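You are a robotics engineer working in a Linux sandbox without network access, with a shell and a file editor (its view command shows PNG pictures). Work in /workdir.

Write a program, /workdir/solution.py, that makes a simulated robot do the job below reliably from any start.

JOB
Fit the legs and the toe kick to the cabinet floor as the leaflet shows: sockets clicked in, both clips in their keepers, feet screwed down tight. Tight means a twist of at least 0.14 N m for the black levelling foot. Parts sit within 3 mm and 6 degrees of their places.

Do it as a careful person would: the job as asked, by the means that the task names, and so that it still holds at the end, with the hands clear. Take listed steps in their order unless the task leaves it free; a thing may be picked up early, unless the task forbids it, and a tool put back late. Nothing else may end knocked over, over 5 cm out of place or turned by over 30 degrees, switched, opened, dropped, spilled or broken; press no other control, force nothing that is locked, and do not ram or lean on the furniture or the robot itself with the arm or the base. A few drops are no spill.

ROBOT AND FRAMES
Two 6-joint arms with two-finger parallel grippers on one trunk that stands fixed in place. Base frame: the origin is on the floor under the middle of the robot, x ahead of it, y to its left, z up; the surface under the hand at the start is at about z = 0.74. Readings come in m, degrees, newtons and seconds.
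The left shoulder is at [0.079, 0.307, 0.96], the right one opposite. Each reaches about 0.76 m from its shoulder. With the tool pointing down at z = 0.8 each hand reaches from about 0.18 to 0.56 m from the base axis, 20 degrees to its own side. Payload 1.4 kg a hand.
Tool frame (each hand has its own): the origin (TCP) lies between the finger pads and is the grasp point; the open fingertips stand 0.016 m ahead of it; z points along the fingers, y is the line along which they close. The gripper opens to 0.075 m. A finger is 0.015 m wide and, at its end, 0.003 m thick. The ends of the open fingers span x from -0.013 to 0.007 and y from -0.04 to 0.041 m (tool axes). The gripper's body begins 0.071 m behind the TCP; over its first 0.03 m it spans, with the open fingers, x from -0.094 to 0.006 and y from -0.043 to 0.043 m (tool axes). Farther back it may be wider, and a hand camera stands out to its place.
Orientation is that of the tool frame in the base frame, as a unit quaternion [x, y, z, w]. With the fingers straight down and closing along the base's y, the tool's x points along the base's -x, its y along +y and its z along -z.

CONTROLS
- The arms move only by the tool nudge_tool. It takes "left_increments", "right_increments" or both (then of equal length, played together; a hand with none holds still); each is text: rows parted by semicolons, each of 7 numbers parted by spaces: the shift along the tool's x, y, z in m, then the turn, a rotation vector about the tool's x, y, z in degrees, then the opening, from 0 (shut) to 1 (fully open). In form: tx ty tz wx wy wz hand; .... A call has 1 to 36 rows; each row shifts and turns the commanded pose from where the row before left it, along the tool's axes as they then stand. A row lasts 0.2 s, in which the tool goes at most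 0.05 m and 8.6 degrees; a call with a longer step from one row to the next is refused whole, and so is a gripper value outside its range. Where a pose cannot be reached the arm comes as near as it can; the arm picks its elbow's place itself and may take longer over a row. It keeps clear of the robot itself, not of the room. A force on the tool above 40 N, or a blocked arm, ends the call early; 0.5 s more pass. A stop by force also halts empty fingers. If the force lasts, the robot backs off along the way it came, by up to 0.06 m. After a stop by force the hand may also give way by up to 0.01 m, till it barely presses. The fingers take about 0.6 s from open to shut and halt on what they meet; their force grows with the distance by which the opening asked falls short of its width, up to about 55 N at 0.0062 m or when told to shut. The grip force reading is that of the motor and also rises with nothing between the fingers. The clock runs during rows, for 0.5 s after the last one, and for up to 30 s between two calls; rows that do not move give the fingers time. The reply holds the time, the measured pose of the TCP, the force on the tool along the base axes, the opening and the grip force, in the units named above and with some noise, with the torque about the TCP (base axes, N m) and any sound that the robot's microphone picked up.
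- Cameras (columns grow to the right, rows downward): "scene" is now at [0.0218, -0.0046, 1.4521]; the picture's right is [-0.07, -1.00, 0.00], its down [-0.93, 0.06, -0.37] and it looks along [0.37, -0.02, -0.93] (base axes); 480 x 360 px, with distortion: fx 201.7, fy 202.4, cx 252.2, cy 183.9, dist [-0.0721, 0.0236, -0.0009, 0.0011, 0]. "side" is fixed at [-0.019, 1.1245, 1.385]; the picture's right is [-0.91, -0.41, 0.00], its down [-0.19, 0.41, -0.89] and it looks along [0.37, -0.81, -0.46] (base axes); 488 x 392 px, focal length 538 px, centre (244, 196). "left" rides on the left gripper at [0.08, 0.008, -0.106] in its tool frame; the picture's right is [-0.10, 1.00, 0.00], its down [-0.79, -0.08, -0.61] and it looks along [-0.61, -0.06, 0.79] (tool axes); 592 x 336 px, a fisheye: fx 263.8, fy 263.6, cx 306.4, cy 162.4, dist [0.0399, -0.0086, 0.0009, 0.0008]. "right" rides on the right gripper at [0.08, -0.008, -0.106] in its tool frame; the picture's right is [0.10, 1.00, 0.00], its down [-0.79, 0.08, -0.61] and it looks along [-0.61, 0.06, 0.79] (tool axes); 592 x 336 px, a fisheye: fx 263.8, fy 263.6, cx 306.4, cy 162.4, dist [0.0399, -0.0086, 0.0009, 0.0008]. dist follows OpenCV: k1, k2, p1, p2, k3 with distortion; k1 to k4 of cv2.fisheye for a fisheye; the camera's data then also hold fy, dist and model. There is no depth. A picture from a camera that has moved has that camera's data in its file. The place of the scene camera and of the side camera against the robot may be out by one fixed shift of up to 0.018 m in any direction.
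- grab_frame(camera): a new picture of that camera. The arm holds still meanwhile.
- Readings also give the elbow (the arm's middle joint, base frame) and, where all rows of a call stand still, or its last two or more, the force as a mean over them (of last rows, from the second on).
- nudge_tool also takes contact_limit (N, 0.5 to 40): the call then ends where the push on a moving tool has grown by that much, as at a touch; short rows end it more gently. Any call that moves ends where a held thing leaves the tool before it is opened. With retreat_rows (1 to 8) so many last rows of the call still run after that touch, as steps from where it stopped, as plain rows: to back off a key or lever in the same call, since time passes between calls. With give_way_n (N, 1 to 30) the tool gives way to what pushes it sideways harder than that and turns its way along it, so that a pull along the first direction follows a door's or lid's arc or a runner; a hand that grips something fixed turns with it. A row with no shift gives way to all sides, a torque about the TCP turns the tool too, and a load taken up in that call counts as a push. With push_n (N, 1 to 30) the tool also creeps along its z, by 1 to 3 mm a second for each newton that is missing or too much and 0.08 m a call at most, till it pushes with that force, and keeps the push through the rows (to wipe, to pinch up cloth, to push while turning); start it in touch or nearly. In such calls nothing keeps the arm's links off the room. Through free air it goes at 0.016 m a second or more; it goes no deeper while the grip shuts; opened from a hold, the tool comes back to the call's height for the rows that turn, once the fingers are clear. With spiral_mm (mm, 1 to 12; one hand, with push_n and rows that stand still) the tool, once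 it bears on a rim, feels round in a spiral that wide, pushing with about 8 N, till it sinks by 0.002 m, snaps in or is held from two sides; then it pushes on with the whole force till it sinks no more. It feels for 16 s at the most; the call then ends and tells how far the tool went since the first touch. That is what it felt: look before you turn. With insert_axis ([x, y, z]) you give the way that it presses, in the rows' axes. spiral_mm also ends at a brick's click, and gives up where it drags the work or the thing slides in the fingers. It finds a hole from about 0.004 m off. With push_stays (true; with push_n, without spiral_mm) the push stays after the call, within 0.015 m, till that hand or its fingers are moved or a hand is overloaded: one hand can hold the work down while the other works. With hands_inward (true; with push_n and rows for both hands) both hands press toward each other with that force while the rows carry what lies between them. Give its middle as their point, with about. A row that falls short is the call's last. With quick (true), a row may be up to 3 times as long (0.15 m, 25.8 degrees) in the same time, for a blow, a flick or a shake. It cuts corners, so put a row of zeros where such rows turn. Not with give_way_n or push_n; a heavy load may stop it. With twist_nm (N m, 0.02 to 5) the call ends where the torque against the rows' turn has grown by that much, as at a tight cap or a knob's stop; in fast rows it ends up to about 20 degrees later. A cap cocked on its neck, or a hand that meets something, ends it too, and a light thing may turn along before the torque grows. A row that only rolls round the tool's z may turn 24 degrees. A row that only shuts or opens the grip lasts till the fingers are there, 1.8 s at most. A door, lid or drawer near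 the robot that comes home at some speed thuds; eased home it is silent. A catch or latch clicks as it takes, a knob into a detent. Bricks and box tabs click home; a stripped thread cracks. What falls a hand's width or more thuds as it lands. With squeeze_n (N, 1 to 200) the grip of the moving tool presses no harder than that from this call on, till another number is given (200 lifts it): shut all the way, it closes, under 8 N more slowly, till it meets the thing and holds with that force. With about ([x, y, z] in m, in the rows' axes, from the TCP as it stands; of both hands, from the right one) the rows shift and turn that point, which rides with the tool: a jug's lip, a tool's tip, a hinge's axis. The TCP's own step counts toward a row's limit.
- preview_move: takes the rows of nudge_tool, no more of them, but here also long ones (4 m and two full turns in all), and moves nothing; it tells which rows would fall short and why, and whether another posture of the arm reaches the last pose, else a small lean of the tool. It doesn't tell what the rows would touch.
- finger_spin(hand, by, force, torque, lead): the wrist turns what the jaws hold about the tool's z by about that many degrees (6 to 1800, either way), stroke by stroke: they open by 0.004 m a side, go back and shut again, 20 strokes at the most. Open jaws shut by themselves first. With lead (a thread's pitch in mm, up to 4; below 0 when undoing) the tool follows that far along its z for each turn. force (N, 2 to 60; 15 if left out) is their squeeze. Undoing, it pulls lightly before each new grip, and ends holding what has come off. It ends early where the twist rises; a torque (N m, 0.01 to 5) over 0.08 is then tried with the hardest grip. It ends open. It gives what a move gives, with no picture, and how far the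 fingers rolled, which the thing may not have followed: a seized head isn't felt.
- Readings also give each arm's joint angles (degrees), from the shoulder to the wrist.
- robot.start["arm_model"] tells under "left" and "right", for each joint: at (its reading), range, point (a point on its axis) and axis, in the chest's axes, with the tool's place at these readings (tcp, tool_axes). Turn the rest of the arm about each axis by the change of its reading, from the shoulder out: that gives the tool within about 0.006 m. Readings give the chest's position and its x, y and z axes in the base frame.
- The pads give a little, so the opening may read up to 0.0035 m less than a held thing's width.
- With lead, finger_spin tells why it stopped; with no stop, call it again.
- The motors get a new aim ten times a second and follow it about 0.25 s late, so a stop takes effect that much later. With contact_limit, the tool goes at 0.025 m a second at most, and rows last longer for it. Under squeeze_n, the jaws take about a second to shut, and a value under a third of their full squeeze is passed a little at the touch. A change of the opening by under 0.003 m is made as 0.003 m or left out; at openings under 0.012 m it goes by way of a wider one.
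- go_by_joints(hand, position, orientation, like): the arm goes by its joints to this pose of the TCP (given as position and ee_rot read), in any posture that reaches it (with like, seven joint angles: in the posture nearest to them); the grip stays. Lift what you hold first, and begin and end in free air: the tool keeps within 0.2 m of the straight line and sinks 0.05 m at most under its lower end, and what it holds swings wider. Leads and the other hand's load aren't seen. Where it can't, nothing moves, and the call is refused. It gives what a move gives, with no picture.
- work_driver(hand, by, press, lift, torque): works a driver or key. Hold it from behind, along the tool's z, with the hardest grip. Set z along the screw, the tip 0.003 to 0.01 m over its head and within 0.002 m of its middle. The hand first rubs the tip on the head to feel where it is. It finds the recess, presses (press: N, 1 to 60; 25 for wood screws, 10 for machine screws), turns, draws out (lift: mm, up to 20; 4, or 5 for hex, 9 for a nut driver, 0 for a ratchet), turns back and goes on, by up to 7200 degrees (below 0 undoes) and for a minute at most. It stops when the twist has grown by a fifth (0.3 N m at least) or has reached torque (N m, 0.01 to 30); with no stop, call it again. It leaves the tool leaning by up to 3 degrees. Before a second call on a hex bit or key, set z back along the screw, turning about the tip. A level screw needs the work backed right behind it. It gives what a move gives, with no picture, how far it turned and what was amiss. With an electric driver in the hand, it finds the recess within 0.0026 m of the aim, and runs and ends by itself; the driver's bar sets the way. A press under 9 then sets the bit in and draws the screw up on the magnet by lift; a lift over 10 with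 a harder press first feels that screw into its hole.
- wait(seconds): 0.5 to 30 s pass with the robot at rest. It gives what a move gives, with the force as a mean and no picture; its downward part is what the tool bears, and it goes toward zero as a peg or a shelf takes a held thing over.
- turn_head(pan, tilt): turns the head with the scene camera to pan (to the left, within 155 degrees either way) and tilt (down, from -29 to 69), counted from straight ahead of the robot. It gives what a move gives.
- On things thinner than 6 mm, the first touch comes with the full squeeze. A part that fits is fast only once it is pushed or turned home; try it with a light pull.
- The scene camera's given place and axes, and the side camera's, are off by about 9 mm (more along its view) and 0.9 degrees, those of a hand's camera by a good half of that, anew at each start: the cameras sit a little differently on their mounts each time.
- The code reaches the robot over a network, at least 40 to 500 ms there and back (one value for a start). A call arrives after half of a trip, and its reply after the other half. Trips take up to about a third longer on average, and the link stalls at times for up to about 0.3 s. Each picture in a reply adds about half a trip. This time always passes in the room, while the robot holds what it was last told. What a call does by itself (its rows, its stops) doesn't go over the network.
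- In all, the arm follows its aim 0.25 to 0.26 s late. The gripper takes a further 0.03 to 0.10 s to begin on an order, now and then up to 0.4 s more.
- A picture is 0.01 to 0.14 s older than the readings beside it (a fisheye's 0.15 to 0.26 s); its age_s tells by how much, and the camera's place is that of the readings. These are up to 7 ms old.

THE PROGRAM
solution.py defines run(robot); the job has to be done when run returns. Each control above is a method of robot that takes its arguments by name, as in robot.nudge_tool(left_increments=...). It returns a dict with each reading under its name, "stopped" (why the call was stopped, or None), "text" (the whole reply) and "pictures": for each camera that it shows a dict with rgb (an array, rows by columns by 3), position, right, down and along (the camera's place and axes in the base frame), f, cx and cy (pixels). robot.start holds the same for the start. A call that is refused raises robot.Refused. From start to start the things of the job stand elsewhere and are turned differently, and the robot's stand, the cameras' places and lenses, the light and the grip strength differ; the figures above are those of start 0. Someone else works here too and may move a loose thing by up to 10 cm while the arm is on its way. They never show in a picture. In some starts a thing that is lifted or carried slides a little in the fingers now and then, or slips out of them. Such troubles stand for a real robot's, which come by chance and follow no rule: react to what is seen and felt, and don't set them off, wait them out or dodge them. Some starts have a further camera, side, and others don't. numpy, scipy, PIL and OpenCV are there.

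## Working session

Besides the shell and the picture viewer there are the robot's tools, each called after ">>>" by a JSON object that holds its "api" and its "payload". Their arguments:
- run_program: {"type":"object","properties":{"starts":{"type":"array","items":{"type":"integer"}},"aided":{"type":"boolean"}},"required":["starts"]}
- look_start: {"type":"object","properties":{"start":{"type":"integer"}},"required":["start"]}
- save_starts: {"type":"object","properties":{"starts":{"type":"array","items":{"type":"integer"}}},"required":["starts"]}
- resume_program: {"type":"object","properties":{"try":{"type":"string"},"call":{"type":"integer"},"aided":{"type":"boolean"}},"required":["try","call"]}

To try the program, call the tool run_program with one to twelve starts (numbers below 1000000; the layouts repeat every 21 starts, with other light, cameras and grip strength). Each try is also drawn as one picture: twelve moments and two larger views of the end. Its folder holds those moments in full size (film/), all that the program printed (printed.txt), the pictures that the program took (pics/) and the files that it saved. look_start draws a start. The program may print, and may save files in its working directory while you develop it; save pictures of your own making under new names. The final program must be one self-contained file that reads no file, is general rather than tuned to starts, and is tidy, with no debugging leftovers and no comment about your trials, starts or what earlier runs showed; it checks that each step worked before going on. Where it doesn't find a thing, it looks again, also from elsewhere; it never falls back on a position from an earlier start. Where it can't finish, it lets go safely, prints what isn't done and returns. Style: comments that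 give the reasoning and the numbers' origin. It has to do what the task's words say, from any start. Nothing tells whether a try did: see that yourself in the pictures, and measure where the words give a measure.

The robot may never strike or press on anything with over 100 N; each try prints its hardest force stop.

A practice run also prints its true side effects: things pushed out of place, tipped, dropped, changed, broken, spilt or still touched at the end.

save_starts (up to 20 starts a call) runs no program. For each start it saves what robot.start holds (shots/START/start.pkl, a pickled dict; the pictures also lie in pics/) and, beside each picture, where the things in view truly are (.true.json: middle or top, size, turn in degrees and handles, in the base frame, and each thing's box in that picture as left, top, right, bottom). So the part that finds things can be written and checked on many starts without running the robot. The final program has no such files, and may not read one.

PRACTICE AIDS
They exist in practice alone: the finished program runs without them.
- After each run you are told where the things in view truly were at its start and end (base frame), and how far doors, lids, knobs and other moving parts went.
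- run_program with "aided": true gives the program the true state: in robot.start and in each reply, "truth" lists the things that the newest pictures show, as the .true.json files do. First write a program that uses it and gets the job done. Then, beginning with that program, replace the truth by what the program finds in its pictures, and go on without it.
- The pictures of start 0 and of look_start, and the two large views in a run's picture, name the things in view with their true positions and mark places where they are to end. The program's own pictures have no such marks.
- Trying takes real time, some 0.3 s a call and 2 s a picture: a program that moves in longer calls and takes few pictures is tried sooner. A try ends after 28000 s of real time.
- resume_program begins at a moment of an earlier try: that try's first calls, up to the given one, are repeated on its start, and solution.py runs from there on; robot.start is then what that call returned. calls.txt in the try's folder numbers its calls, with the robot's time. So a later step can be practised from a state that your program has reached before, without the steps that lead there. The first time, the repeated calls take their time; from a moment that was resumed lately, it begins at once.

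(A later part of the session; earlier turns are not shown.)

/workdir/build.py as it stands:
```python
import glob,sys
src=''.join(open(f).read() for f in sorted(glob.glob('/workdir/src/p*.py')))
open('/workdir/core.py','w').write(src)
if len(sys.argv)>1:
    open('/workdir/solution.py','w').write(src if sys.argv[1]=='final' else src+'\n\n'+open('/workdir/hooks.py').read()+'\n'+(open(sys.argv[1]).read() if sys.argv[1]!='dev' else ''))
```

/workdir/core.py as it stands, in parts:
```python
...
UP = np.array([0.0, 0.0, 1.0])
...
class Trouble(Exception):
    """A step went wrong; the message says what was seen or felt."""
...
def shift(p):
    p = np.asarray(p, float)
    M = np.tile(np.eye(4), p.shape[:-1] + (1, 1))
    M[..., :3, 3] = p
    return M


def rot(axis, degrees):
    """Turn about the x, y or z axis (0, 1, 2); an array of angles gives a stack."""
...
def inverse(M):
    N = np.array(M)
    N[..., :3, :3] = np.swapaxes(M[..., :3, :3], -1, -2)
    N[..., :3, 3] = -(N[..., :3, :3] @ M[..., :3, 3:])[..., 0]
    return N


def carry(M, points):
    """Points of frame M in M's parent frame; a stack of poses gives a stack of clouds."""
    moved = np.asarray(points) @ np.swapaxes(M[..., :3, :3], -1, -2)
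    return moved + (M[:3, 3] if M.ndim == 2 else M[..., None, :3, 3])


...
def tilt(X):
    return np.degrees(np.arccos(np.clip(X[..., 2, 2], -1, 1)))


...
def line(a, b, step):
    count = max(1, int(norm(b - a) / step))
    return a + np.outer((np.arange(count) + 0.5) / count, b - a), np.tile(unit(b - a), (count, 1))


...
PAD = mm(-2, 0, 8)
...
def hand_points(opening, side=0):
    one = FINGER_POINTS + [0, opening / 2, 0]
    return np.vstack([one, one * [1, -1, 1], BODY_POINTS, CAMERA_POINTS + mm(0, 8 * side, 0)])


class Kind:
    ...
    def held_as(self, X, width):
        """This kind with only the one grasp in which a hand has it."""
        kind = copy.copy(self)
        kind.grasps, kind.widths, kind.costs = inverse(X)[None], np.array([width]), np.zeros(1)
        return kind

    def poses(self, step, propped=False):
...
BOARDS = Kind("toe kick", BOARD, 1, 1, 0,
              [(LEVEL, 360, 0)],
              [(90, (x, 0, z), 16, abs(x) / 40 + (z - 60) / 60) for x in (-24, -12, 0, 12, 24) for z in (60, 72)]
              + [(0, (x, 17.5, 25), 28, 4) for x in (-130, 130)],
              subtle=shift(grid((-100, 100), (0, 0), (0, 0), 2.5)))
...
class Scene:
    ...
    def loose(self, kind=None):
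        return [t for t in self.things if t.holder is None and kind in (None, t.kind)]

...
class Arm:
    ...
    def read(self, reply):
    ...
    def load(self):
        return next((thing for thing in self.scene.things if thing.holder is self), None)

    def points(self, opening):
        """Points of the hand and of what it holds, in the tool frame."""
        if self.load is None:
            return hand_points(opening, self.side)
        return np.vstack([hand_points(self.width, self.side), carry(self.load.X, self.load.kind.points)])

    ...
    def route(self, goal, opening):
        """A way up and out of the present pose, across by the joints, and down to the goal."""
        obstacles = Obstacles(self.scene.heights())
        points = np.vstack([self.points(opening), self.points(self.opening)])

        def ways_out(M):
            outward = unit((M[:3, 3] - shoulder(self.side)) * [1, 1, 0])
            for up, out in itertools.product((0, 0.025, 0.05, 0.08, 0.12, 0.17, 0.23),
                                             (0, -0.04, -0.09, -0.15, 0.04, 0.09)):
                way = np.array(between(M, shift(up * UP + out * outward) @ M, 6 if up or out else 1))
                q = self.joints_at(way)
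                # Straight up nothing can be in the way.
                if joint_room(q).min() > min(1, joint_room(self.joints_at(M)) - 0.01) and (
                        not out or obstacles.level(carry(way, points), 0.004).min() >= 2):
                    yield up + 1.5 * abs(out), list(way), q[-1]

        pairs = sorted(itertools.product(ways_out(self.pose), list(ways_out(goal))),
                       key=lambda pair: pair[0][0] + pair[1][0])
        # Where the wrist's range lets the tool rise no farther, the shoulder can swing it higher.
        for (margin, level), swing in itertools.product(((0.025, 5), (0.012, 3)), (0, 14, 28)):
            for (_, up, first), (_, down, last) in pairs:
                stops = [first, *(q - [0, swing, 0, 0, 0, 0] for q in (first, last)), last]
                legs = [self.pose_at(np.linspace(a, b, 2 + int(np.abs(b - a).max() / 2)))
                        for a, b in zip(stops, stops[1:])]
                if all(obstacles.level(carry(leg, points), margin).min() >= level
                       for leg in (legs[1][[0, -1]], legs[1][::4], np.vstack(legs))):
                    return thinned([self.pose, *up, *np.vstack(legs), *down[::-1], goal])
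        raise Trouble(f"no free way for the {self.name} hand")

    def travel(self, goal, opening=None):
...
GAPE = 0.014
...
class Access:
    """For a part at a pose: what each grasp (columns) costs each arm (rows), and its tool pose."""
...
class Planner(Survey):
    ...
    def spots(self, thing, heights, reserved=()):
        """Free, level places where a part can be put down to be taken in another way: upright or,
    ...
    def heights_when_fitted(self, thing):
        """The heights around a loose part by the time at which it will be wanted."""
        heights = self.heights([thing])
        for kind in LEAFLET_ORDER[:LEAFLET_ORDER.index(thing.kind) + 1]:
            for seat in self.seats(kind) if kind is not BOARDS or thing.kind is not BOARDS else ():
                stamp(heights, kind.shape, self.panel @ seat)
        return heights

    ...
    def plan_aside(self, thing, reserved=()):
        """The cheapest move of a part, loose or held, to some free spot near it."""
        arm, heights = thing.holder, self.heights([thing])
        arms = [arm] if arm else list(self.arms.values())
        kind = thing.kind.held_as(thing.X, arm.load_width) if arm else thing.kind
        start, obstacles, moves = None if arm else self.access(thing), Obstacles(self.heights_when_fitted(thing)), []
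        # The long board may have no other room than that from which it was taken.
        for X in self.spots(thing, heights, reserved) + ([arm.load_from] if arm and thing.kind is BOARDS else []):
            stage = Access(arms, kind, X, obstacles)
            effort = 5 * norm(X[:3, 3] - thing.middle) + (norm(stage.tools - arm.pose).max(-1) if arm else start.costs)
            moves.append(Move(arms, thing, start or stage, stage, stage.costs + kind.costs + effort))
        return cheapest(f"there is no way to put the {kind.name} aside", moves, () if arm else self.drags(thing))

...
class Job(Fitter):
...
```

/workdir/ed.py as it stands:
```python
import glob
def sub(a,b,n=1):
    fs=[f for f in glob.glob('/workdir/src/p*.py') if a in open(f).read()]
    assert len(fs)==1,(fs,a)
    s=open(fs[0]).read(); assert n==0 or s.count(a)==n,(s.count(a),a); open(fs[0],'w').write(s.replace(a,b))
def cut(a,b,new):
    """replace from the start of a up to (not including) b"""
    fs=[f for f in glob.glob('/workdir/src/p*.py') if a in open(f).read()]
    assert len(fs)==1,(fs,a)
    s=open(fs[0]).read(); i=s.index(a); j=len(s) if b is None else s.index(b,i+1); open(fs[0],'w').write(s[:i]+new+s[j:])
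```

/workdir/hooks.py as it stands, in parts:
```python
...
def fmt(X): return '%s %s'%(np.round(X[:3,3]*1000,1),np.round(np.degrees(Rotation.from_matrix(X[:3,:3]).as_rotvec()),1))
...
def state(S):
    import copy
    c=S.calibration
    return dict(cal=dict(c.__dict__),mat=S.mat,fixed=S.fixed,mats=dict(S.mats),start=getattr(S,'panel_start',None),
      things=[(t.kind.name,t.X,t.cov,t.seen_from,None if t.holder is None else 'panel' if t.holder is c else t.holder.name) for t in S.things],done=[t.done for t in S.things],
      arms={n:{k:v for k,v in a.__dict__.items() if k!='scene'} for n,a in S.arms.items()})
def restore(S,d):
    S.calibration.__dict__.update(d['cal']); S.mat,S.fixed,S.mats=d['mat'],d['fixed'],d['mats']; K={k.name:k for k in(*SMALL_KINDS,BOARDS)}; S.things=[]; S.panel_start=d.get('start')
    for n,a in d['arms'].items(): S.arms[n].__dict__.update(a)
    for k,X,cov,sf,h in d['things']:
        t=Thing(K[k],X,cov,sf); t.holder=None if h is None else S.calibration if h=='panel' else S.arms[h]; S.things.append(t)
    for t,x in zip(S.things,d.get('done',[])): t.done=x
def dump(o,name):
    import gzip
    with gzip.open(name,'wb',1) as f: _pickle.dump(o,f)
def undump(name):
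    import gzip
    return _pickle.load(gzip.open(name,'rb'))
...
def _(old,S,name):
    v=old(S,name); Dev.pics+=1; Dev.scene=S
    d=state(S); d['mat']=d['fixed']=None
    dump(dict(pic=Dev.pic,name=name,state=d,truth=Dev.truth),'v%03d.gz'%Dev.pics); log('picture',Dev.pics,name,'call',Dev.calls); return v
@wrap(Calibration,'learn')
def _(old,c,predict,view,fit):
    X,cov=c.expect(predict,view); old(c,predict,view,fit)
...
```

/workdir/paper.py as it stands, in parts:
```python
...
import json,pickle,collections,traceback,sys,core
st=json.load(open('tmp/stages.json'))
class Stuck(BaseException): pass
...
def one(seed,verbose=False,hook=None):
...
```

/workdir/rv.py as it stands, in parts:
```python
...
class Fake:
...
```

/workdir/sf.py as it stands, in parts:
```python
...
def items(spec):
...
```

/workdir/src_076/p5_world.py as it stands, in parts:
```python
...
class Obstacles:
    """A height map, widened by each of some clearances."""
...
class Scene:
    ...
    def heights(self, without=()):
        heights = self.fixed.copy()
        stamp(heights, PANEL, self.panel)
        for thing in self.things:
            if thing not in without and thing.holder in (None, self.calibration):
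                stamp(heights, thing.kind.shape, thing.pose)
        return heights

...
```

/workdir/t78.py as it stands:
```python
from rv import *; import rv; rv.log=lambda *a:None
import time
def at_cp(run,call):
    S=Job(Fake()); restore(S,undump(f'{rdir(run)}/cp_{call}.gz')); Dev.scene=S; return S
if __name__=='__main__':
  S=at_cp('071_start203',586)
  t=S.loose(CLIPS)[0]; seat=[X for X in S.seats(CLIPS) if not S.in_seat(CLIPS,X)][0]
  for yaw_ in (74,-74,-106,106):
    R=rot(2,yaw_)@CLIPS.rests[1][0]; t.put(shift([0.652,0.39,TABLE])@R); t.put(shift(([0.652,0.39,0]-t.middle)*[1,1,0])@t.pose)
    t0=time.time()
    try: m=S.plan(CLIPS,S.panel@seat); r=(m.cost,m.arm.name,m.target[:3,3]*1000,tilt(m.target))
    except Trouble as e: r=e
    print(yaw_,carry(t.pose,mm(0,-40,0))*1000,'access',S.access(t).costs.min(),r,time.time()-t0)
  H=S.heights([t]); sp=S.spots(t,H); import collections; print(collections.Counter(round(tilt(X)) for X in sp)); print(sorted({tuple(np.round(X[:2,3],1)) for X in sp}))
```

```bash
cd /workdir && sed -n 330,700p src/p9_job.py
```

```text
        arm.settle(shift(height * UP) @ goal, thing.tip, within, degrees, tries=5)
        arm.anchor(shift(height * UP) @ goal)
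        return goal

    def enter(self, thing, seat, stirs, depth=0.009):
        """Get a part's tip into the mouth of its seat, and to some depth."""
        arm, stroke = thing.holder, thing.kind.stroke
        # A foot that dips into its leg while it is lined up can catch there and pull the leg out.
        above = stroke + 0.0035 * (thing.kind is FEET)
        self.line_up(thing, seat, above + 0.007, 0.002)
        # A camera measures worst along its view, so later tries go a little short and long.
        sight = unit(carry(inverse(self.panel @ seat) @ arm.pose, CAMERA_PLACE) * [1, 1, 0])
        for offset, stir in zip(mm(0, 0, 1.5, -1.5, -1.5, 1.5, -2.5, 2.5), itertools.cycle(stirs)):
            goal = self.line_up(thing, seat @ shift(offset * sight), above + 0.0025, 0.0008)

            def at(depth):
                return shift((stroke - depth) * UP) @ goal

            # The tip rests on the rim and is pushed sideways all round, under a load that eases
            # and grows again: at some moment it slides, and drops in. Stir is that push in N.
            k = np.arange(28 * (stir > 0))
            down, side = np.interp(k, (0, 17, 27), (7, 2, 7)), np.interp(k, (0, 6, 21, 27), (0.4, 1, 0.9, 0.3)) * stir
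            circling = [(at(0), (s * np.cos(a), s * np.sin(a), -f)) for a, s, f in zip(np.radians(60) * k, side, down)]
            arm.work(thing.tip, [(at(0), 0 * UP), (at(0.0015), 0 * UP)] + circling
                     + [(at(depth * share), -3 * UP) for share in (1 / 3, 2 / 3, 1)])
            if arm.height_over(at(depth), thing.tip) < min(0.0045, depth / 2):
                return goal
            arm.work(thing.tip, [(at(-h), 0 * UP) for h in (0, 0.003, 0.006)])
        raise Trouble(f"the {thing.kind.name} does not find its seat")

    def push_home(self, thing, goal, force):
        """Press ever harder until a snap is heard or the force is reached, then ease off."""
        arm, depth = thing.holder, thing.kind.stroke - 0.009
        moves = [(shift(h * UP) @ goal, -3 * UP) for h in np.linspace(depth, 0, 2 + int(depth / 0.006))]
        reached = 3
        for asked in range(min(force, 18), 55, 6):
            reply = arm.work(thing.tip, moves + [(goal, -f * UP) for f in np.arange(reached, asked + 1, 3)])
            moves, reached = [], asked
            if self.snapped or reply["short"] or arm.force[2] > force:
                break
        arm.work(thing.tip, [(goal, -f * UP) for f in np.linspace(reached, 2, 5)])

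    def fit_socket(self, seat):
        socket = self.bring(SOCKETS, seat)
        self.snapped = False
        self.push_home(socket, self.enter(socket, seat, (0, 3.5)), 33)
        if not self.snapped:
            raise Trouble("the socket does not click in")
        self.let_go(socket, self.calibration)

    def fit_leg(self, seat):
        leg = self.bring(LEGS, seat)
        self.snapped = False
        self.push_home(leg, self.enter(leg, seat, (0,)), 9)
        self.let_go(leg, self.calibration)

    def fit_board(self, seat):
        """Nothing guides the board, so it is put down by sight, measured, and set again until
        its keepers stand under the tongues' places; these have 1.5 mm of play."""
        for _ in range(6):
            board = self.in_seat(BOARDS, seat) or self.place_board(seat)
            self.measure_board(board)
            # Along the board a clip can make up for more by turning, and a fitted one proves it right.
            limits = [[0.0027, 0.003] if self.in_seat(CLIPS, X) else [0.0018, 0.0015] for X in self.seats(CLIPS)]
            if (self.keeper_errors(board, seat) < limits).all():
                return
            board.hand_to(None)
        raise Trouble("the toe kick does not come to stand in its place")

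    def keeper_errors(self, board, seat):
        """How far each keeper is from its place, along the board and across it."""
        return np.abs(carry(inverse(self.panel) @ board.pose, KEEPERS) - carry(seat, KEEPERS))[:, :2]

    def place_board(self, seat):
        near = any(gap(t.pose, self.panel @ seat)[0] < 0.02 and gap(t.pose, self.panel @ seat)[1] < 6
                   for t in self.loose(BOARDS))
        if near:
            # Lifted only a little, it may even have a clip in a keeper.
            move = self.approach(lambda: self.plan(BOARDS, self.panel @ seat))
            self.grasp(move, 0.008)
        board = move.thing if near else self.bring(BOARDS, seat)
        for clip in self.things:
            clip.done &= clip.kind is not CLIPS
        self.line_up(board, seat, 0.005 if near else 0.008, 0.002)
        arm, goal = board.holder, shift(0.004 * UP) @ self.line_up(board, seat, 0.004, 0.0012, 0.5)
        # Pressing it down would bend the wrist and push the board along by millimetres. So it is
        # lined up just above the panel, and slides the last bit as the fingers ease.
        for _ in range(30):
            heights = carry(inverse(self.panel) @ board.pose, KEEPERS)[:, 2]
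            if (self.keeper_errors(board, seat) < (0.0008, 0.0006)).all() and np.abs(heights - 0.004).max() < 0.002:
                break
            arm.come_again(0.4 * arm.off(goal, board.tip), board.tip)
        self.let_go(board, self.calibration)
        return board

    def fit_clip(self, seat):
        """Slide the ring down its leg. If the tongue lands on the keeper's rim, turn it a little,
        or push the ring across its play on the leg."""
        board, clip = self.in_seat(BOARDS, self.seats(BOARDS)[0]), self.bring(CLIPS, seat)
        x, y, _ = min(carry(inverse(seat) @ board.X, KEEPERS), key=norm)
        arm, goal = clip.holder, self.enter(clip, seat @ rot(2, np.clip(np.degrees(x / -y), -2, 2)), (2.5,))
        across = y - carry(inverse(seat) @ self.seats(BOARDS)[0], KEEPERS)[0, 1]
        push = np.copysign(0.0025, across)
        # Only a board that has stayed in its place has the tongue in its keeper.
        board.done = False
        arm.work(clip.tip, [(shift(h * UP) @ goal, -UP) for h in (0.045, 0.035, 0.025, 0.017)], rest=0)
        for turn, aside in ((0, np.clip(2 * across, -0.002, 0.002)), (2, push), (-2, push), (0, -push), (4, 0), (-4, 0)):
            tried = goal @ clip.X @ shift([0, aside, 0]) @ rot(2, turn) @ inverse(clip.X)
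            arm.work(clip.tip, [(shift(h * UP) @ tried, -f * UP)
                                for h, f in ((0.015, 0), (0.011, 1), (0.008, 1), (0.005, 1), (0.002, 2), (0, 3))], rest=2)
            if arm.height_over(goal, clip.tip) < 0.0042:
                return self.let_go(clip, self.calibration)
            arm.work(clip.tip, [(shift(h * UP) @ tried, 0 * UP) for h in (0.01, 0.016)])
        raise Trouble("the clip's tongue does not go into its keeper")

    def fit_foot(self, seat):
        """Stand the stud in the leg, where it sinks 5 mm before it meets the thread."""
        foot = self.bring(FEET, seat)
        self.enter(foot, seat, (2.5,), 0.005)
        foot.holder.send([shift(0.001 * UP) @ foot.holder.aim])
        self.let_go(foot, self.calibration)
        foot.X = seat @ shift((FEET.stroke - 0.005) * UP)

    # -- screwing

    def screw_down(self, foot, seat):
        """Turn the foot down stroke by stroke, with the arm and grasp that sweep farthest."""
        obstacles = Obstacles(self.heights([foot]))
        sweep = min((Sweep(arm, seat, grasp, obstacles) for arm in self.arms.values()
                     for grasp in FEET.grasps[(tilt(FEET.grasps) > 125) & (FEET.costs == 0)]), key=lambda sweep: sweep.cost)
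        arm, first, height = sweep.arm, sweep.headings[0], (foot.X - seat)[2, 3]
        if len(sweep.headings) < 3:
            raise Trouble("no hand can turn the foot")
        arm.travel(sweep.pose(first, 0.04), FULL_OPENING)
        view = self.picture(arm.name)
        if not self.measure(foot, view) or norm((foot.X - seat)[:2, 3]) > 0.006:
            self.check(foot, seat @ shift(height * UP), 0.006, 12)
        arm.settle(sweep.pose(first, height + 0.018), sweep.tip, 0.002, 2, tries=2)
        unseen = 360
        for _ in range(int(2400 / np.ptp(sweep.headings))):
            arm.settle(sweep.pose(first, height), sweep.tip, tries=3)
            if unseen > 180:
                # A look now and then tells whether the thread draws the foot down as it should.
                height, unseen = self.foot_height(foot, sweep, height), 0
                arm.settle(sweep.pose(first, height), sweep.tip, tries=2)
            arm.anchor(sweep.pose(first, height))
            tight, now, height = self.stroke(sweep, height)
            if tight:
                height = self.foot_height(foot, sweep, height)
                self.withdraw(arm)
                if height > 0.0025:
                    raise Trouble("the foot jams before it is down")
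                return
            arm.work(sweep.tip, [(sweep.pose(p, height), 0 * UP) for p in sweep.way(now, first)])
            unseen += first - now
        raise Trouble("the foot does not come tight")

    def foot_height(self, foot, sweep, expected):
        """How far the foot stands above its seat, seen from between the open fingers."""
        foot.X, foot.cov = sweep.seat @ shift(expected * UP), spread((1.5, 1.5, 0.5), (0.5, 0.5, 0))
        self.measure(foot, self.picture(sweep.arm.name))
        return max(0, (foot.X - sweep.seat)[2, 3])

    def stroke(self, sweep, height):
        """Grip, turn and open. Whether the foot came tight, and the heading and height reached."""
        arm, first, now = sweep.arm, sweep.headings[0], sweep.headings[0]

        def sunk(heading):
            return max(0, height - (first - heading) / 360 * PITCH)

        def turn(headings, push, **options):
            return arm.work(sweep.tip, [(sweep.pose(p, sunk(p)), -push * UP) for p in headings], **options)

        def tighten():
            """Against the thread's end each further degree adds about 0.1 N m."""
            for more in np.arange(1.5, 14, 1.5):
                turn([now - more], 1, rest=2, squeeze_n=28)
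                if arm.torque[2] > TIGHT and arm.send([], rest=3) and arm.torque[2] > TIGHT:
                    return True
            return False

        # The thread ends abruptly. The pads, squeezing 14 N, slip at about 0.5 N m and so spare
        # it; the stop on twist, which friction can also set off, keeps the slipping short.
        # That stop needs the turn in pieces, as it takes its direction from the whole call.
        arm.send([], 0, rest=2, squeeze_n=14)
        tight, limits, last = False, [0.07, 0.14, 0.25], sweep.headings[-1]
        while limits and now > last and not tight and abs(arm.width - FEET.widths[0]) < 0.005:
            start, now = now, max(now - (120 if sunk(now) > 0.003 else 45), last)
            if turn(sweep.way(start, now), 2, twist_nm=limits[0])["short"] or arm.torque[2] > 0.2:
                now, limits = sweep.reached(), limits[1:]
                tight = tighten()
                now = sweep.reached()
                if not tight:
                    arm.send([], rest=1, squeeze_n=14)
        # The fingers open while they still twist, so that nothing turns the foot back.
        arm.send([], ROUND_THE_FOOT, rest=3)
        return tight, now, sunk(now)

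    # -- checking

    def in_seat(self, kind, seat):
        return next((thing for thing in self.things if thing.kind is kind and thing.holder is self.calibration
                     and norm((thing.X - seat)[:2, 3]) < 0.04), None)

    def measure(self, thing, view):
        """Measure a fitted part against the panel."""
        return self.see_panel(view) and self.see(view, thing, spread(1, 1), spread(4, 6), least=0.45)

    def check(self, thing, seat, within, degrees):
        """See that a part is in its place; if it is not, it counts as loose again."""
        def pictures():
            # The hand that has just let go sees it from above, unless the board is in the way.
            for arm in self.arms.values():
                if norm(arm.pose[:3, 3] - thing.middle) < 0.1 and thing.kind is not CLIPS:
                    yield self.picture(arm.name)
            yield from self.views(thing.middle, 0.09, thing)

        seen = 0
        for view in pictures():
            if self.measure(thing, view):
                X = min(inverse(seat) @ thing.X @ thing.kind.alike, key=lambda X: gap(X, LEVEL)[1])
                angle = tilt(X) if thing.kind in (LEGS, FEET) else gap(X, LEVEL)[1]
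                # A distance from the camera is less sure than a direction; least so that of a clip,
                # whose tongue is hidden, and which was felt to go down.
                middle = thing.kind.shape.middle
                off, sight = carry(X, middle) - middle, unit(carry(inverse(self.panel @ seat), view.pose[:3, 3]) - middle)
                off -= (0.72 if thing.kind is CLIPS else 0.4) * (off @ sight) * sight
                if norm(off) < within and angle < degrees:
                    return
                seen += 1
        thing.hand_to(None)
        if not seen:
            self.things.remove(thing)
        raise Trouble(f"the {thing.kind.name} is not in its place")

    def measure_board(self, board):
        """Look across both ends of the board; only they and the keepers show a slide along it."""
        slides = shift(grid((-15, 15), (0, 0), (0, 0), 1.5))
        board.cov = board.cov + spread((4, 1, 0), (0, 0, 0.3))
        for end in carry(self.panel, mm((-150, -85, 30), (150, -85, 30))):
            if not any(self.see_standing(view, board, slides)
                       for view in self.views(end, 0.1, count=2, facing=self.panel[:3, 1])):
                self.things.remove(board)
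                raise Trouble("the toe kick is not where it was put")


# --------------------------------------------------------------------------------------- job

class Job(Fitter):
    def open_steps(self):
        """The seats whose part is not yet fitted and checked, in the leaflet's order. Far seats
        come first, as the hand has to lean over the near ones to reach them."""
        return [(kind, seat) for kind in LEAFLET_ORDER
                for seat in sorted(self.seats(kind), key=lambda X: -(self.panel @ X)[0, 3])
                if not getattr(self.in_seat(kind, seat), "done", False)]

    def prepare(self):
        self.inspect()
        self.search(self.missing)
        self.gather()

    def make_reachable(self):
        """Fingers can only hold the toe kick upright, and so they reach less far than for the rest."""
        for _ in range(3):
            way = self.panel_way()
            if way is None:
                return
            self.draw_panel(way)

    def restore_panel(self):
        """Put the panel back; it stops 15 mm short, as the leaflet may stand right behind."""
        for _ in range(3):
            way = (self.panel_start - self.panel)[:3, 3] * [1, 1, 0]
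            if way[0] < 0.035:
                return
            self.push_panel(way - 0.015 * unit(way))
        raise Trouble("the panel does not go back to its place")

    def step(self, kind, seat):
        # The panel lies loose and creeps a little under each push.
        self.calibration.loosen_panel(0.5, 0.1)
        if kind is LEGS and not any(thing.kind is LEGS and thing.done for thing in self.things):
            self.make_reachable()
        if kind is BOARDS or self.in_seat(kind, seat) is None:
            {SOCKETS: self.fit_socket, LEGS: self.fit_leg, BOARDS: self.fit_board,
             CLIPS: self.fit_clip, FEET: self.fit_foot}[kind](seat)
        thing = self.in_seat(kind, seat)
        if kind is FEET:
            self.screw_down(thing, seat)
        elif kind is not BOARDS:
            # The job allows 3 mm and 6 degrees. A socket that has clicked can be nowhere else.
            self.check(thing, seat, *((0.005, 8) if kind is SOCKETS else (0.003, 5.5)))
        if kind not in (BOARDS, CLIPS):
            thing.X = seat
        thing.done = True

    def recover(self):
        """Open empty hands before they move, put down what is held, and take stock."""
        for arm in self.arms.values():
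            if arm.load is None and not arm.opening:
                arm.send([], max(arm.width + GAPE, 0.04), rest=3)
        for arm in self.arms.values():
            # Only a panel that has moved is worth taking a part past the table's edge, out of
            # the head's view. With the long board a hand cannot get there at all.
            if arm.load and arm.load.kind is not BOARDS and self.see_panel(self.picture(arm.name)) is False:
                self.look_round()
            if arm.load:
                self.set_down(self.plan_aside(arm.load))
        self.look_round()

    def attempt(self, action, *arguments):
        """Whether an action goes through. Whatever stops it, the hands must stay in control."""
        try:
            action(*arguments)
            return True
        except Exception as trouble:
            self.note(trouble)
            return False

    def note(self, trouble):
        print(f"Setback: {trouble}.")
        self.intent = None
        for arm in self.arms.values():
            if not arm.parked:
                arm.mishaps.append(arm.pose)

    def work(self):
        """Go on with the first open step; after a mishap take stock and try again."""
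        self.panel_start = self.panel
        setbacks, fewest, in_order = 0, np.inf, self.attempt(self.prepare)
        while self.open_steps() and setbacks < 10:
            setbacks += 1
            if len(self.open_steps()) < fewest:
                setbacks, fewest = 0, len(self.open_steps())
                for arm in self.arms.values():
                    arm.mishaps.clear()
            in_order = (in_order or self.attempt(self.recover)) and self.attempt(self.step, *self.open_steps()[0])
        if not self.open_steps() and not any(self.attempt(self.restore_panel) for _ in range(2)):
            print("Not done: the panel lies nearer to the robot than it did.")

    def clear_away(self, arm):
        """What is still held is stood on whatever lies under it, never dropped."""
        if arm.load:
            self.lower(arm.load, 0.3)
            self.let_go(arm.load, None)
        elif not arm.parked:
            arm.send([], max(arm.width, arm.opening, 0.064), rest=3)
            arm.send([shift(0.03 * UP) @ arm.read_pose])
        arm.park()

    def finish(self):
        if any(arm.load for arm in self.arms.values()):
            self.attempt(self.recover)
        for arm in self.arms.values():
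            if not any(self.attempt(self.clear_away, arm) for _ in range(3)):
                print(f"Not done: the {arm.name} hand is not back at the robot's side.")
        for kind, seat in self.open_steps():
            print(f"Not done: the {kind.name} at {np.round(seat[:2, 3], 3)} m from the panel's middle.")


def run(robot):
    job = Job(robot)
    # What the head does not make out straight ahead, it may when turned.
    if not any(job.attempt(job.begin, pan) for pan in (0, 15, -15)):
        print("Not done: anything, as the table could not be made out.")
        return
    job.work()
    job.finish()
```

```bash
cd /workdir && rm -f survey.gz cp_0.gz && python3 - <<'E'
s=open('paper.py').read()
s=s.replace("st=json.load(open('tmp/stages.json'))","import rv\nrv.dump=rv.checkpoint=rv.surveyed=lambda *a,**k:None; rv.MAX_TROUBLES=1e9\nst=json.load(open('tmp/stages.json'))")
open('paper.py','w').write(s)
E
python3 build.py && time OMP_NUM_THREADS=1 timeout 500 python3 paper.py 0:3 2>&1 | cut -c1-900
```

```text
0 L 0 ok 28s {}
1 L 1 ok 18s {}
2 L 2 ok 17s {}
real	1m5.451s
user	1m0.978s
sys	0m0.547s
```

```bash
cd /workdir && (OMP_NUM_THREADS=1 timeout 560 python3 paper.py 3:22 > tmp/pa.txt 2>&1 &) ; OMP_NUM_THREADS=1 timeout 560 python3 paper.py 22:42 > tmp/pb.txt 2>&1; sleep 5; cat tmp/pa.txt tmp/pb.txt | cut -c1-600
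```

```text
3 L 3 ok 23s {'shove leg [ 456. -404.]': 1}
4 L 4 FAIL 5 16s {'there is no way to put the clip aside: recover <lambda> _planned plan_aside cheapest': 10}
5 L 5 ok 22s {'shove clip [586. 302.]': 1}
6 L 6 ok 13s {}
7 L 7 ok 12s {'shove leg [ 456. -426.]': 1}
8 L 8 FAIL 5 19s {'shove foot [350. 350.]': 1, 'there is no way to put the clip aside: recover <lambda> _planned plan_aside cheapest': 10}
9 L 9 ok 8s {'shove socket [ 306. -295.]': 1}
10 L 10 ok 20s {}
11 L 11 ok 21s {'shove foot [350. 545.]': 1}
12 L 12 ok 15s {}
13 L 13 ok 17s {'shove leg [477. 329.]': 1}
14 L 14 FAIL 1 67s {'shove leg [665. 309.]': 1, 'no foot can be taken: <lambda> _ step f bring approach <lambda> <lambda> _planned plan cheapest': 11}
15 L 15 ok 18s {}
16 L 16 ok 22s {'shove leg [389. 446.]': 1}
17 L 17 ok 19s {'shove clip [444. 403.]': 1}
18 L 18 ok 19s {'shove socket [ 219. -380.]': 1}
19 L 19 ok 17s {'shove socket [ 221. -257.]': 1}
20 L 20 ok 24s {'shove foot [663. 444.]': 1}
22 L 1 ok 18s {'shove foot [648. 121.]': 1}
23 L 2 ok 15s {'no free way for the left hand: <lambda> _ step f bring carry_out travel route': 1}
24 L 3 ok 24s {}
25 L 4 ok 23s {'shove leg [ 233. -379.]': 1}
26 L 5 ok 25s {'shove socket [ 642. -377.]': 1}
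27 L 6 ok 16s {'shove foot [626. 316.]': 1}
28 L 7 ok 14s {}
29 L 8 ok 18s {'shove foot [594. 197.]': 1}
30 L 9 ok 11s {}
31 L 10 ok 23s {'shove leg [466. 541.]': 1}
32 L 11 ok 20s {'shove foot [220. 498.]': 1}
33 L 12 ok 13s {'shove foot [522. 478.]': 1}
34 L 13 ok 17s {'shove foot [365. 474.]': 1}
35 L 14 FAIL 6 31s {'shove leg [ 530. -332.]': 1, 'there is no way to put the clip aside: recover <lambda> _planned plan_aside cheapest': 10}
36 L 15 ok 20s {}
37 L 16 FAIL 12 16s {'shove foot [733. 376.]': 1, 'no free way for the left hand: <lambda> _ step f bring approach travel route': 11}
38 L 17 ok 20s {'shove leg [598. 187.]': 1}
39 L 18 ok 16s {'shove socket [ 254. -333.]': 1}
40 L 19 ok 18s {'shove socket [ 559. -459.]': 1}
41 L 20 ok 17s {}
```

```bash
cd /workdir && cat > ed34.py <<'E'
from ed import *
sub('''        raise Trouble(f"no free way for the {self.name} hand")
''','''        self.mishaps.append(goal)
        raise Trouble(f"no free way for the {self.name} hand")
''')
sub('''        """This kind with only the one grasp in which a hand has it."""
        kind = copy.copy(self)
        kind.grasps, kind.widths, kind.costs = inverse(X)[None], np.array([width]), np.zeros(1)
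        return kind
''','''        """This kind with only the grasp in which a hand has it. Where that allows no putting down,
        the part may come to the table a little askew, turned about the closing line."""
        kind, turns = copy.copy(self), np.array([0] if self is BOARDS else [0, 4, -4, 8, -8, 16, -16, 32, -32])
        kind.grasps = inverse(X) @ shift(PAD) @ rot(1, turns) @ shift(-PAD)
        kind.widths, kind.costs = np.full(len(turns), width), np.abs(turns) / 2
        return kind
''')
E
python3 ed34.py && python3 build.py && cat > t90.py <<'E'
from paper import *
import sys
seed=int(sys.argv[1]); pat=sys.argv[2]
class Got(BaseException): pass
G={}
def hook(S,t):
    if pat in str(t): G['S']=S; G['t']=t; raise Got
try: one(seed,True,hook)
except Got: pass
S=G.get('S')
if S: 
    import pickle,gzip
    pickle.dump(state(S),gzip.open('tmp/stuck_%d.gz'%seed,'wb'))
    for a in S.arms.values(): print(a.name,fmt(a.pose),'lean',180-tilt(a.pose),a.joints,a.load and (a.load.kind.name,fmt(a.load.pose),tilt(a.load.pose)))
E
for s in 4 8; do OMP_NUM_THREADS=1 python3 t90.py $s "no way" & done; wait
```

```text
injected after grasp: 
injected slide: 
injected after grasp: 
injected after grasp: 
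injected after grasp: 
injected slide: 
injected after grasp: 
injected after grasp: 
injected after grasp: 
injected slide: 
injected slide: 
```

```bash
cd /workdir && (OMP_NUM_THREADS=1 python3 paper.py 35,37 & OMP_NUM_THREADS=1 python3 t90.py 14 "can be taken"; wait) | cut -c1-500
```

```text
35 L 14 ok 41s {'shove leg [ 530. -332.]': 1}
injected slide: 
injected after grasp: 
injected slide: 
injected after grasp: 
injected slide: 
injected slide: 
no foot can be taken: <lambda> _ step f bring approach <lambda> <lambda> _planned plan cheapest
37 L 16 ok 22s {'shove foot [733. 376.]': 1, 'no free way for the left hand: <lambda> _ step f bring approach travel route': 1}Traceback (most recent call last):
  File "/workdir/t90.py", line 13, in <module>
    pickle.dump(state(S),gzip.open('tmp/stuck_%d.gz'%seed,'wb'))
    ~~~~~~~~~~~^^^^^^^^^^^^^^^^^^^^^^^^^^^^^^^^^^^^^^^^^^^^^^^^^
AttributeError: Can't get local object 'one.<locals>.send'
```

```bash
cd /workdir && python3 - <<'E'
s=open('t90.py').read()
s=s.replace("    pickle.dump(state(S),","    d=state(S)\n    for a in d['arms'].values():\n        for k in [k for k,v in a.items() if callable(v)]: del a[k]\n    pickle.dump(d,")
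s+="    print('panel',fmt(S.panel)); print([(t.kind.name,np.round(t.middle*1000).tolist(),round(tilt(t.pose))) for t in S.loose()])\n"
open('t90.py','w').write(s)
E
OMP_NUM_THREADS=1 python3 t90.py 14 "can be taken" | cut -c1-500
```

```text
injected slide: 
injected after grasp: 
injected slide: 
injected after grasp: 
injected slide: 
injected slide: 
no foot can be taken: <lambda> _ step f bring approach <lambda> <lambda> _planned plan cheapest
left [374.8 239.  910. ] [ -40.8 -167.8   -2.7] lean 7.517689723473012 [-14.1  29.1  87.6  79.1   2.7 -16.5] None
right [ 160. -520. 1000.] [ -90.  -155.9   -0. ] lean 1.478779324770585e-06 [-64.6   1.8  97.8  78.9  -6.8   5.1] None
panel [444.3 102.3 757.8] [ 0.  -0.  85.1]
[('foot', [528.0, 367.0, 756.0], 0), ('leg', [531.0, 346.0, 756.0], 90)]
```

```bash
cd /workdir && (OMP_NUM_THREADS=1 python3 paper.py 42:100 > tmp/pa.txt 2>&1 &) ; OMP_NUM_THREADS=1 python3 paper.py 100:158 > tmp/pb.txt 2>&1; sleep 20; cat tmp/pa.txt tmp/pb.txt | wc -l; cat tmp/pa.txt tmp/pb.txt | grep -E "FAIL|no |CRASH|cannot|Error" | cut -c1-500
```

```text
Still running in the background as job /tmp/bash_jobs.1000/8d70a6d60c0f (pid 23671).
```

```bash
cd /workdir && sleep 60; cat tmp/pa.txt tmp/pb.txt | wc -l; cat tmp/pa.txt tmp/pb.txt | grep -E "FAIL|no |CRASH|cannot|Error" | cut -c1-500
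```

```text
116
98 L 14 FAIL 6 37s {'shove socket [ 368. -343.]': 1, 'there is no way to put the clip aside: recover <lambda> _planned plan_aside cheapest': 10}
100 L 16 ok 23s {'shove leg [ 271. -432.]': 1, 'no free way for the left hand: <lambda> _ step f bring approach travel route': 1}
142 L 16 ok 23s {'shove foot [504. 422.]': 1, 'no free way for the left hand: <lambda> _ step f bring approach travel route': 2}
156 L 9 FAIL 5 11s {'there is no way to put the clip aside: recover <lambda> _planned plan_aside cheapest': 10}
```

```bash
cd /workdir && for s in 98 156; do OMP_NUM_THREADS=1 python3 t90.py $s "no way" | grep -v injected | cut -c1-700 & done; wait
```

```text
there is no way to put the clip aside: recover <lambda> _planned plan_aside cheapest
left [ 160.  520. 1000.] [-90.  155.9   0. ] lean 0.0 [65.4  2.2 99.3 82.9  0.3 -5.5] None
right [ 433.6 -188.8  887.9] [  4.5 179.9  -0. ] lean 0.02494063635865018 [ 15.   37.9  75.7  66.6   3.4 -18.5] ('clip', '[ 431.7 -188.7  871.9] [ -4.1   4.3 -92.8]', np.float64(5.285560419824086))
panel [487.1 -61.3 758.3] [ -0.   -0.  -92.9]
[('foot', [319.0, 240.0, 756.0], 0), ('foot', [466.0, 314.0, 756.0], 0), ('foot', [508.0, 446.0, 756.0], 0), ('foot', [719.0, 293.0, 756.0], 0)]
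there is no way to put the clip aside: recover <lambda> _planned plan_aside cheapest
left [487.1 228.2 887. ] [  7.3 172.4  -0.4] lean 7.491392277115153 [-9.1 42.8 67.2 61.2 -0.4  1.9] ('clip', '[491.1 227.9 870.3] [12.1 11.1 84.6]', np.float64(14.992105883027541))
right [ 160. -520. 1000.] [ -90.  -155.9   -0. ] lean 0.0 [-65.4   2.7  98.1  75.8   0.3   7.6] None
panel [434.3 102.3 757.8] [ 0.  -0.  85.1]
[('foot', [384.0, 350.0, 756.0], 0), ('foot', [529.0, 365.0, 756.0], 0), ('foot', [408.0, 571.0, 756.0], 0), ('foot', [555.0, 567.0, 756.0], 0), ('leg', [652.0, 356.0, 756.0], 90), ('clip', [807.0, 370.0, 750.0], 0)]
```

```bash
cd /workdir && cat > t91.py <<'E'
from t78 import *
import sys
for seed in sys.argv[1:]:
    S=Job(Fake()); restore(S,undump(f'tmp/stuck_{seed}.gz')); Dev.scene=S
    arm=[a for a in S.arms.values() if a.load][0]; t=arm.load
    print('X',fmt(t.X), 'tips in part frame',(carry(inverse(t.X),hand_points(arm.load_width+GAPE))[:,2].min()*1000), 'low', t.kind.points[:,2].min())
    H=S.heights([t]); sp=S.spots(t,H); print(len(sp),sorted({tuple(np.round(X[:2,3],2)) for X in sp}))
    kind=t.kind.held_as(t.X,arm.load_width); ob=Obstacles(S.heights_when_fitted(t))
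    for up in (0,0.003,0.006):
        c=[Access([arm],kind,shift(up*UP)@X,ob).costs.min() for X in sp]; print(up,np.isfinite(c).sum(),min(c))
E
python3 t91.py 98 156; grep -n "class Obstacles" -A32 src/p5_world.py
```

```text
X [-1.8  0.  17.1] [-114.9 -114.9   22.8] tips in part frame -1.6696701948769321 low 0.0
112 [(np.float64(0.3), np.float64(-0.32)), (np.float64(0.3), np.float64(-0.22)), (np.float64(0.3), np.float64(-0.2)), (np.float64(0.3), np.float64(-0.12)), (np.float64(0.3), np.float64(0.34)), (np.float64(0.3), np.float64(0.36)), (np.float64(0.32), np.float64(-0.34)), (np.float64(0.32), np.float64(-0.32)), (np.float64(0.32), np.float64(-0.24)), (np.float64(0.32), np.float64(-0.22)), (np.float64(0.32), np.float64(-0.14)), (np.float64(0.32), np.float64(-0.12)), (np.float64(0.32), np.float64(0.34)), (np.float64(0.34), np.float64(-0.34)), (np.float64(0.34), np.float64(-0.24)), (np.float64(0.34), np.float64(-0.12)), (np.float64(0.38), np.float64(-0.38)), (np.float64(0.38), np.float64(-0.28)), (np.float64(0.38), np.float64(0.08)), (np.float64(0.38), np.float64(0.14)), (np.float64(0.4), np.float64(-0.38)), (np.float64(0.4), np.float64(-0.28)), (np.float64(0.42), np.float64(-0.38)), (np.float64(0.42), np.float64(-0.36)), (np.float64(0.42), np.float64(-0.3)), (np.float64(0.42), np.float64(-0.28)), (np.float64(0.42), np.float64(0.06)), (np.float64(0.42), np.float64(0.08)), (np.float64(0.44), np.float64(-0.36)), (np.float64(0.46), np.float64(0.12)), (np.float64(0.46), np.float64(0.34)), (np.float64(0.46), np.float64(0.36)), (np.float64(0.46), np.float64(0.38)), (np.float64(0.48), np.float64(-0.28)), (np.float64(0.48), np.float64(0.14)), (np.float64(0.5), np.float64(-0.3)), (np.float64(0.5), np.float64(-0.28)), (np.float64(0.52), np.float64(-0.36)), (np.float64(0.52), np.float64(-0.3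)), (np.float64(0.54), np.float64(-0.36)), (np.float64(0.58), np.float64(-0.28)), (np.float64(0.58), np.float64(-0.08)), (np.float64(0.58), np.float64(-0.06)), (np.float64(0.6), np.float64(-0.28)), (np.float64(0.6), np.float64(-0.08)), (np.float64(0.6), np.float64(-0.04)), (np.float64(0.6), np.float64(0.0)), (np.float64(0.6), np.float64(0.02)), (np.float64(0.6), np.float64(0.04)), (np.float64(0.6), np.float64(0.1)), (np.float64(0.6), np.float64(0.12)), (np.float64(0.6), np.float64(0.14)), (np.float64(0.62), np.float64(-0.3)), (np.float64(0.62), np.float64(-0.28)), (np.float64(0.62), np.float64(0.02)), (np.float64(0.62), np.float64(0.06)), (np.float64(0.62), np.float64(0.1)), (np.float64(0.62), np.float64(0.12)), (np.float64(0.62), np.float64(0.16)), (np.float64(0.62), np.float64(0.2)), (np.float64(0.62), np.float64(0.22)), (np.float64(0.62), np.float64(0.24)), (np.float64(0.64), np.float64(-0.08)), (np.float64(0.64), np.float64(0.22)), (np.float64(0.64), np.float64(0.26))]
0 0 inf
0.003 25 0.26707417610961615
0.006 28 0.26799101184321233
X [ 1.9 -0.  16. ] [ 124.6 -124.6   -5.8] tips in part frame -0.7098398077250746 low 0.0
112 [(np.float64(0.3), np.float64(-0.3)), (np.float64(0.3), np.float64(-0.2)), (np.float64(0.3), np.float64(-0.1)), (np.float64(0.3), np.float64(0.0)), (np.float64(0.3), np.float64(0.1)), (np.float64(0.3), np.float64(0.34)), (np.float64(0.32), np.float64(-0.4)), (np.float64(0.32), np.float64(-0.3)), (np.float64(0.32), np.float64(-0.2)), (np.float64(0.32), np.float64(-0.1)), (np.float64(0.32), np.float64(0.0)), (np.float64(0.32), np.float64(0.1)), (np.float64(0.34), np.float64(-0.4)), (np.float64(0.34), np.float64(0.38)), (np.float64(0.38), np.float64(0.18)), (np.float64(0.38), np.float64(0.2)), (np.float64(0.38), np.float64(0.38)), (np.float64(0.38),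 np.float64(0.4)), (np.float64(0.44), np.float64(-0.42)), (np.float64(0.44), np.float64(-0.04)), (np.float64(0.44), np.float64(-0.02)), (np.float64(0.44), np.float64(0.4)), (np.float64(0.46), np.float64(-0.04)), (np.float64(0.46), np.float64(-0.02)), (np.float64(0.48), np.float64(-0.1)), (np.float64(0.48), np.float64(0.18)), (np.float64(0.48), np.float64(0.2)), (np.float64(0.48), np.float64(0.38)), (np.float64(0.5), np.float64(-0.1)), (np.float64(0.52), np.float64(-0.08)), (np.float64(0.52), np.float64(-0.06)), (np.float64(0.54), np.float64(-0.08)), (np.float64(0.54), np.float64(-0.06)), (np.float64(0.58), np.float64(0.18)), (np.float64(0.58), np.float64(0.2)), (np.float64(0.58), np.float64(0.38)), (np.float64(0.64), np.float64(-0.18)), (np.float64(0.64), np.float64(-0.16))]
0 0 inf
0.003 38 0.2593238961508698
0.006 46 0.258928083283716
160:class Obstacles:
161-    """A height map, widened by each of some clearances."""
162-
163-    CLEARANCES = (0.002, 0.004, 0.008, 0.014, 0.022)
164-
165-    def __init__(self, heights):
166-        self.maps = []
167-        for step in np.diff((0,) + self.CLEARANCES):
168-            heights = cv2.dilate(heights, disc(round(step / CELL)))
169-            self.maps.append(heights)
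170-
171-    def level(self, points, margin):
172-        """How many of the clearances each cloud keeps while it stays a margin above the map."""
173-        rows, columns = cells(points)
174-        flat, z = rows * MAP_SHAPE[1] + columns, points[..., 2] - margin
175-        level, alive = np.zeros(len(points), int), np.arange(len(points))
176-        for heights in self.maps:
177-            alive = alive[(z[alive] > heights.ravel()[flat[alive]]).all(-1)]
178-            level[alive] += 1
179-        return level
180-
181-
182-# ------------------------------------------------------------------------------------- scene
183-
184-class Scene:
185-    """What is known of the table, and the ways to learn it from pictures."""
186-
187-    def __init__(self, robot):
188-        self.robot, self.calibration = robot, Calibration()
189-        self.arms, self.things, self.mats = {}, [], {}
190-        self.mat = self.fixed = None
191-        self.numbers = itertools.count()
192-        self.snapped, self.last_loss = False, np.array([0.2, 0, TABLE])
```

```bash
cd /workdir && cat t89.py; cat runs/078_start232/printed.txt | sort | uniq -c; cat tmp/stages.json | head -c 600
```

```text
from t81 import *
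import core
st=json.load(open('tmp/stages.json')); run,first=st['2']; S=at_cp(run,first['foot']); kind=FEET
t=S.loose(kind)[0]; only(S,t); t.put(shift([0.163,0.085,TABLE])@kind.rests[0][0])
arm=S.arms['left']; pts=carry(t.pose,np.vstack([run[0] for solid in kind.shape.solids for run in solid.edges(UP,0.0015)]))
H=S.heights([t]); H[np.isclose(H,PLATFORM_TOP)]=TABLE; O=Obstacles(H)
for lean in (32,38,44,50):
  for h in (0.012,0.02):
    for d in (0,-8,-16):
      tool=hand_pose(carry(shift([*t.middle[:2],TABLE+h])@rot(2,180),mm(d,0,0)),180,lean)@shift(-FINGERTIP)
      T,w,r=nipped(tool,pts); P=carry(T,hand_points(w+GAPE,1)); m=(P[:,2]<PLATFORM_TOP)&(P[:,2]>0.792)
      print(lean,h,d,'w%.0f r%.1f'%(w*1000,r),'room %.0f'%joint_room(arm.joints_at(T)),arm.clearance(T[None],w+GAPE,O),'minx %.0f minz %.0f'%(P[m,0].min()*1000,P[:,2].min()*1000))
print([ (d.cost) for d in S.drags(t)])
      1 Not done: the clip at [ 0.13  -0.045] m from the panel's middle.
      1 Not done: the clip at [-0.13  -0.045] m from the panel's middle.
      1 Not done: the foot at [ 0.13  -0.045] m from the panel's middle.
      1 Not done: the foot at [-0.13  -0.045] m from the panel's middle.
      1 Not done: the foot at [-0.13  0.08] m from the panel's middle.
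      1 Not done: the foot at [0.13 0.08] m from the panel's middle.
      1 Not done: the leg at [ 0.13  -0.045] m from the panel's middle.
      1 Not done: the leg at [-0.13  -0.045] m from the panel's middle.
      1 Not done: the leg at [-0.13  0.08] m from the panel's middle.
      1 Not done: the leg at [0.13 0.08] m from the panel's middle.
      1 Not done: the socket at [-0.13  -0.045] m from the panel's middle.
      1 Not done: the toe kick at [ 0.  -0.1] m from the panel's middle.
     11 Setback: no free way for the left hand.
{"2": ["068_start170", {"socket": 56, "leg": 184, "toe": 309, "clip": 374, "foot": 571}], "3": ["068_start171", {"socket": 42, "leg": 224, "toe": 366, "clip": 417, "foot": 554}], "4": ["068_start172", {"socket": 45, "leg": 189, "toe": 319, "clip": 367, "foot": 463}], "5": ["069_start194", {"socket": 39, "leg": 239, "toe": 386, "clip": 477, "foot": 598}], "6": ["069_start174", {"socket": 42, "leg": 219, "toe": 325, "clip": 352, "foot": 439}], "7": ["048_start112", {"socket": 45, "leg": 172, "toe": 278, "clip": 386, "foot": 501}], "8": ["048_start113", {"socket": 42, "leg": 196, "toe": 323, "cli
```

```bash
cd /workdir && cat > ed35.py <<'E'
from ed import *
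sub('''        points = np.vstack([self.points(opening), self.points(self.opening)])

''','''        points = np.vstack([self.points(opening), self.points(self.opening)])
        # Narrow ways are only taken once other grasps and the other hand have had their chance.
        bold = len(self.mishaps) > 3

''')
sub('''0.004).min() >= 2):''','''0.004).min() >= 2 - bold):''')
sub('''itertools.product(((0.025, 5), (0.012, 3)), (0, 14, 28)):''','''itertools.product([(0.025, 5), (0.012, 3)] + bold * [(0.005, 1)], (0, 14, 28)):''')
sub('''            stage = Access(arms, kind, X, obstacles)
            effort''','''            # A part that sits deep in the fingers is let go with their tips on the table.
            stage = Access(arms, kind, shift(0.006 * UP * bool(arm)) @ X, obstacles)
            effort''')
E
python3 ed35.py && python3 build.py && python3 lint.py 130; python3 t91.py 98 | tail -3; (OMP_NUM_THREADS=1 python3 paper.py 98,4 & OMP_NUM_THREADS=1 python3 paper.py 156,8; wait) | cut -c1-300
```

```text
unbound []
unused ['_']
no such attr []
long [] lines 2829
0 0 inf
0.003 25 0.26707417610961615
0.006 28 0.26799101184321233
156 L 9 ok 13s {}
8 L 8 ok 21s {'shove foot [350. 350.]': 1}
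98 L 14 ok 46s {'shove socket [ 368. -343.]': 1}
4 L 4 ok 30s {}
```

```bash
cd /workdir && cp -r src src_079 && python3 build.py dev && df -h /workdir | tail -1
```

```text
/dev/vda        252G   11G   71G  14% /
```

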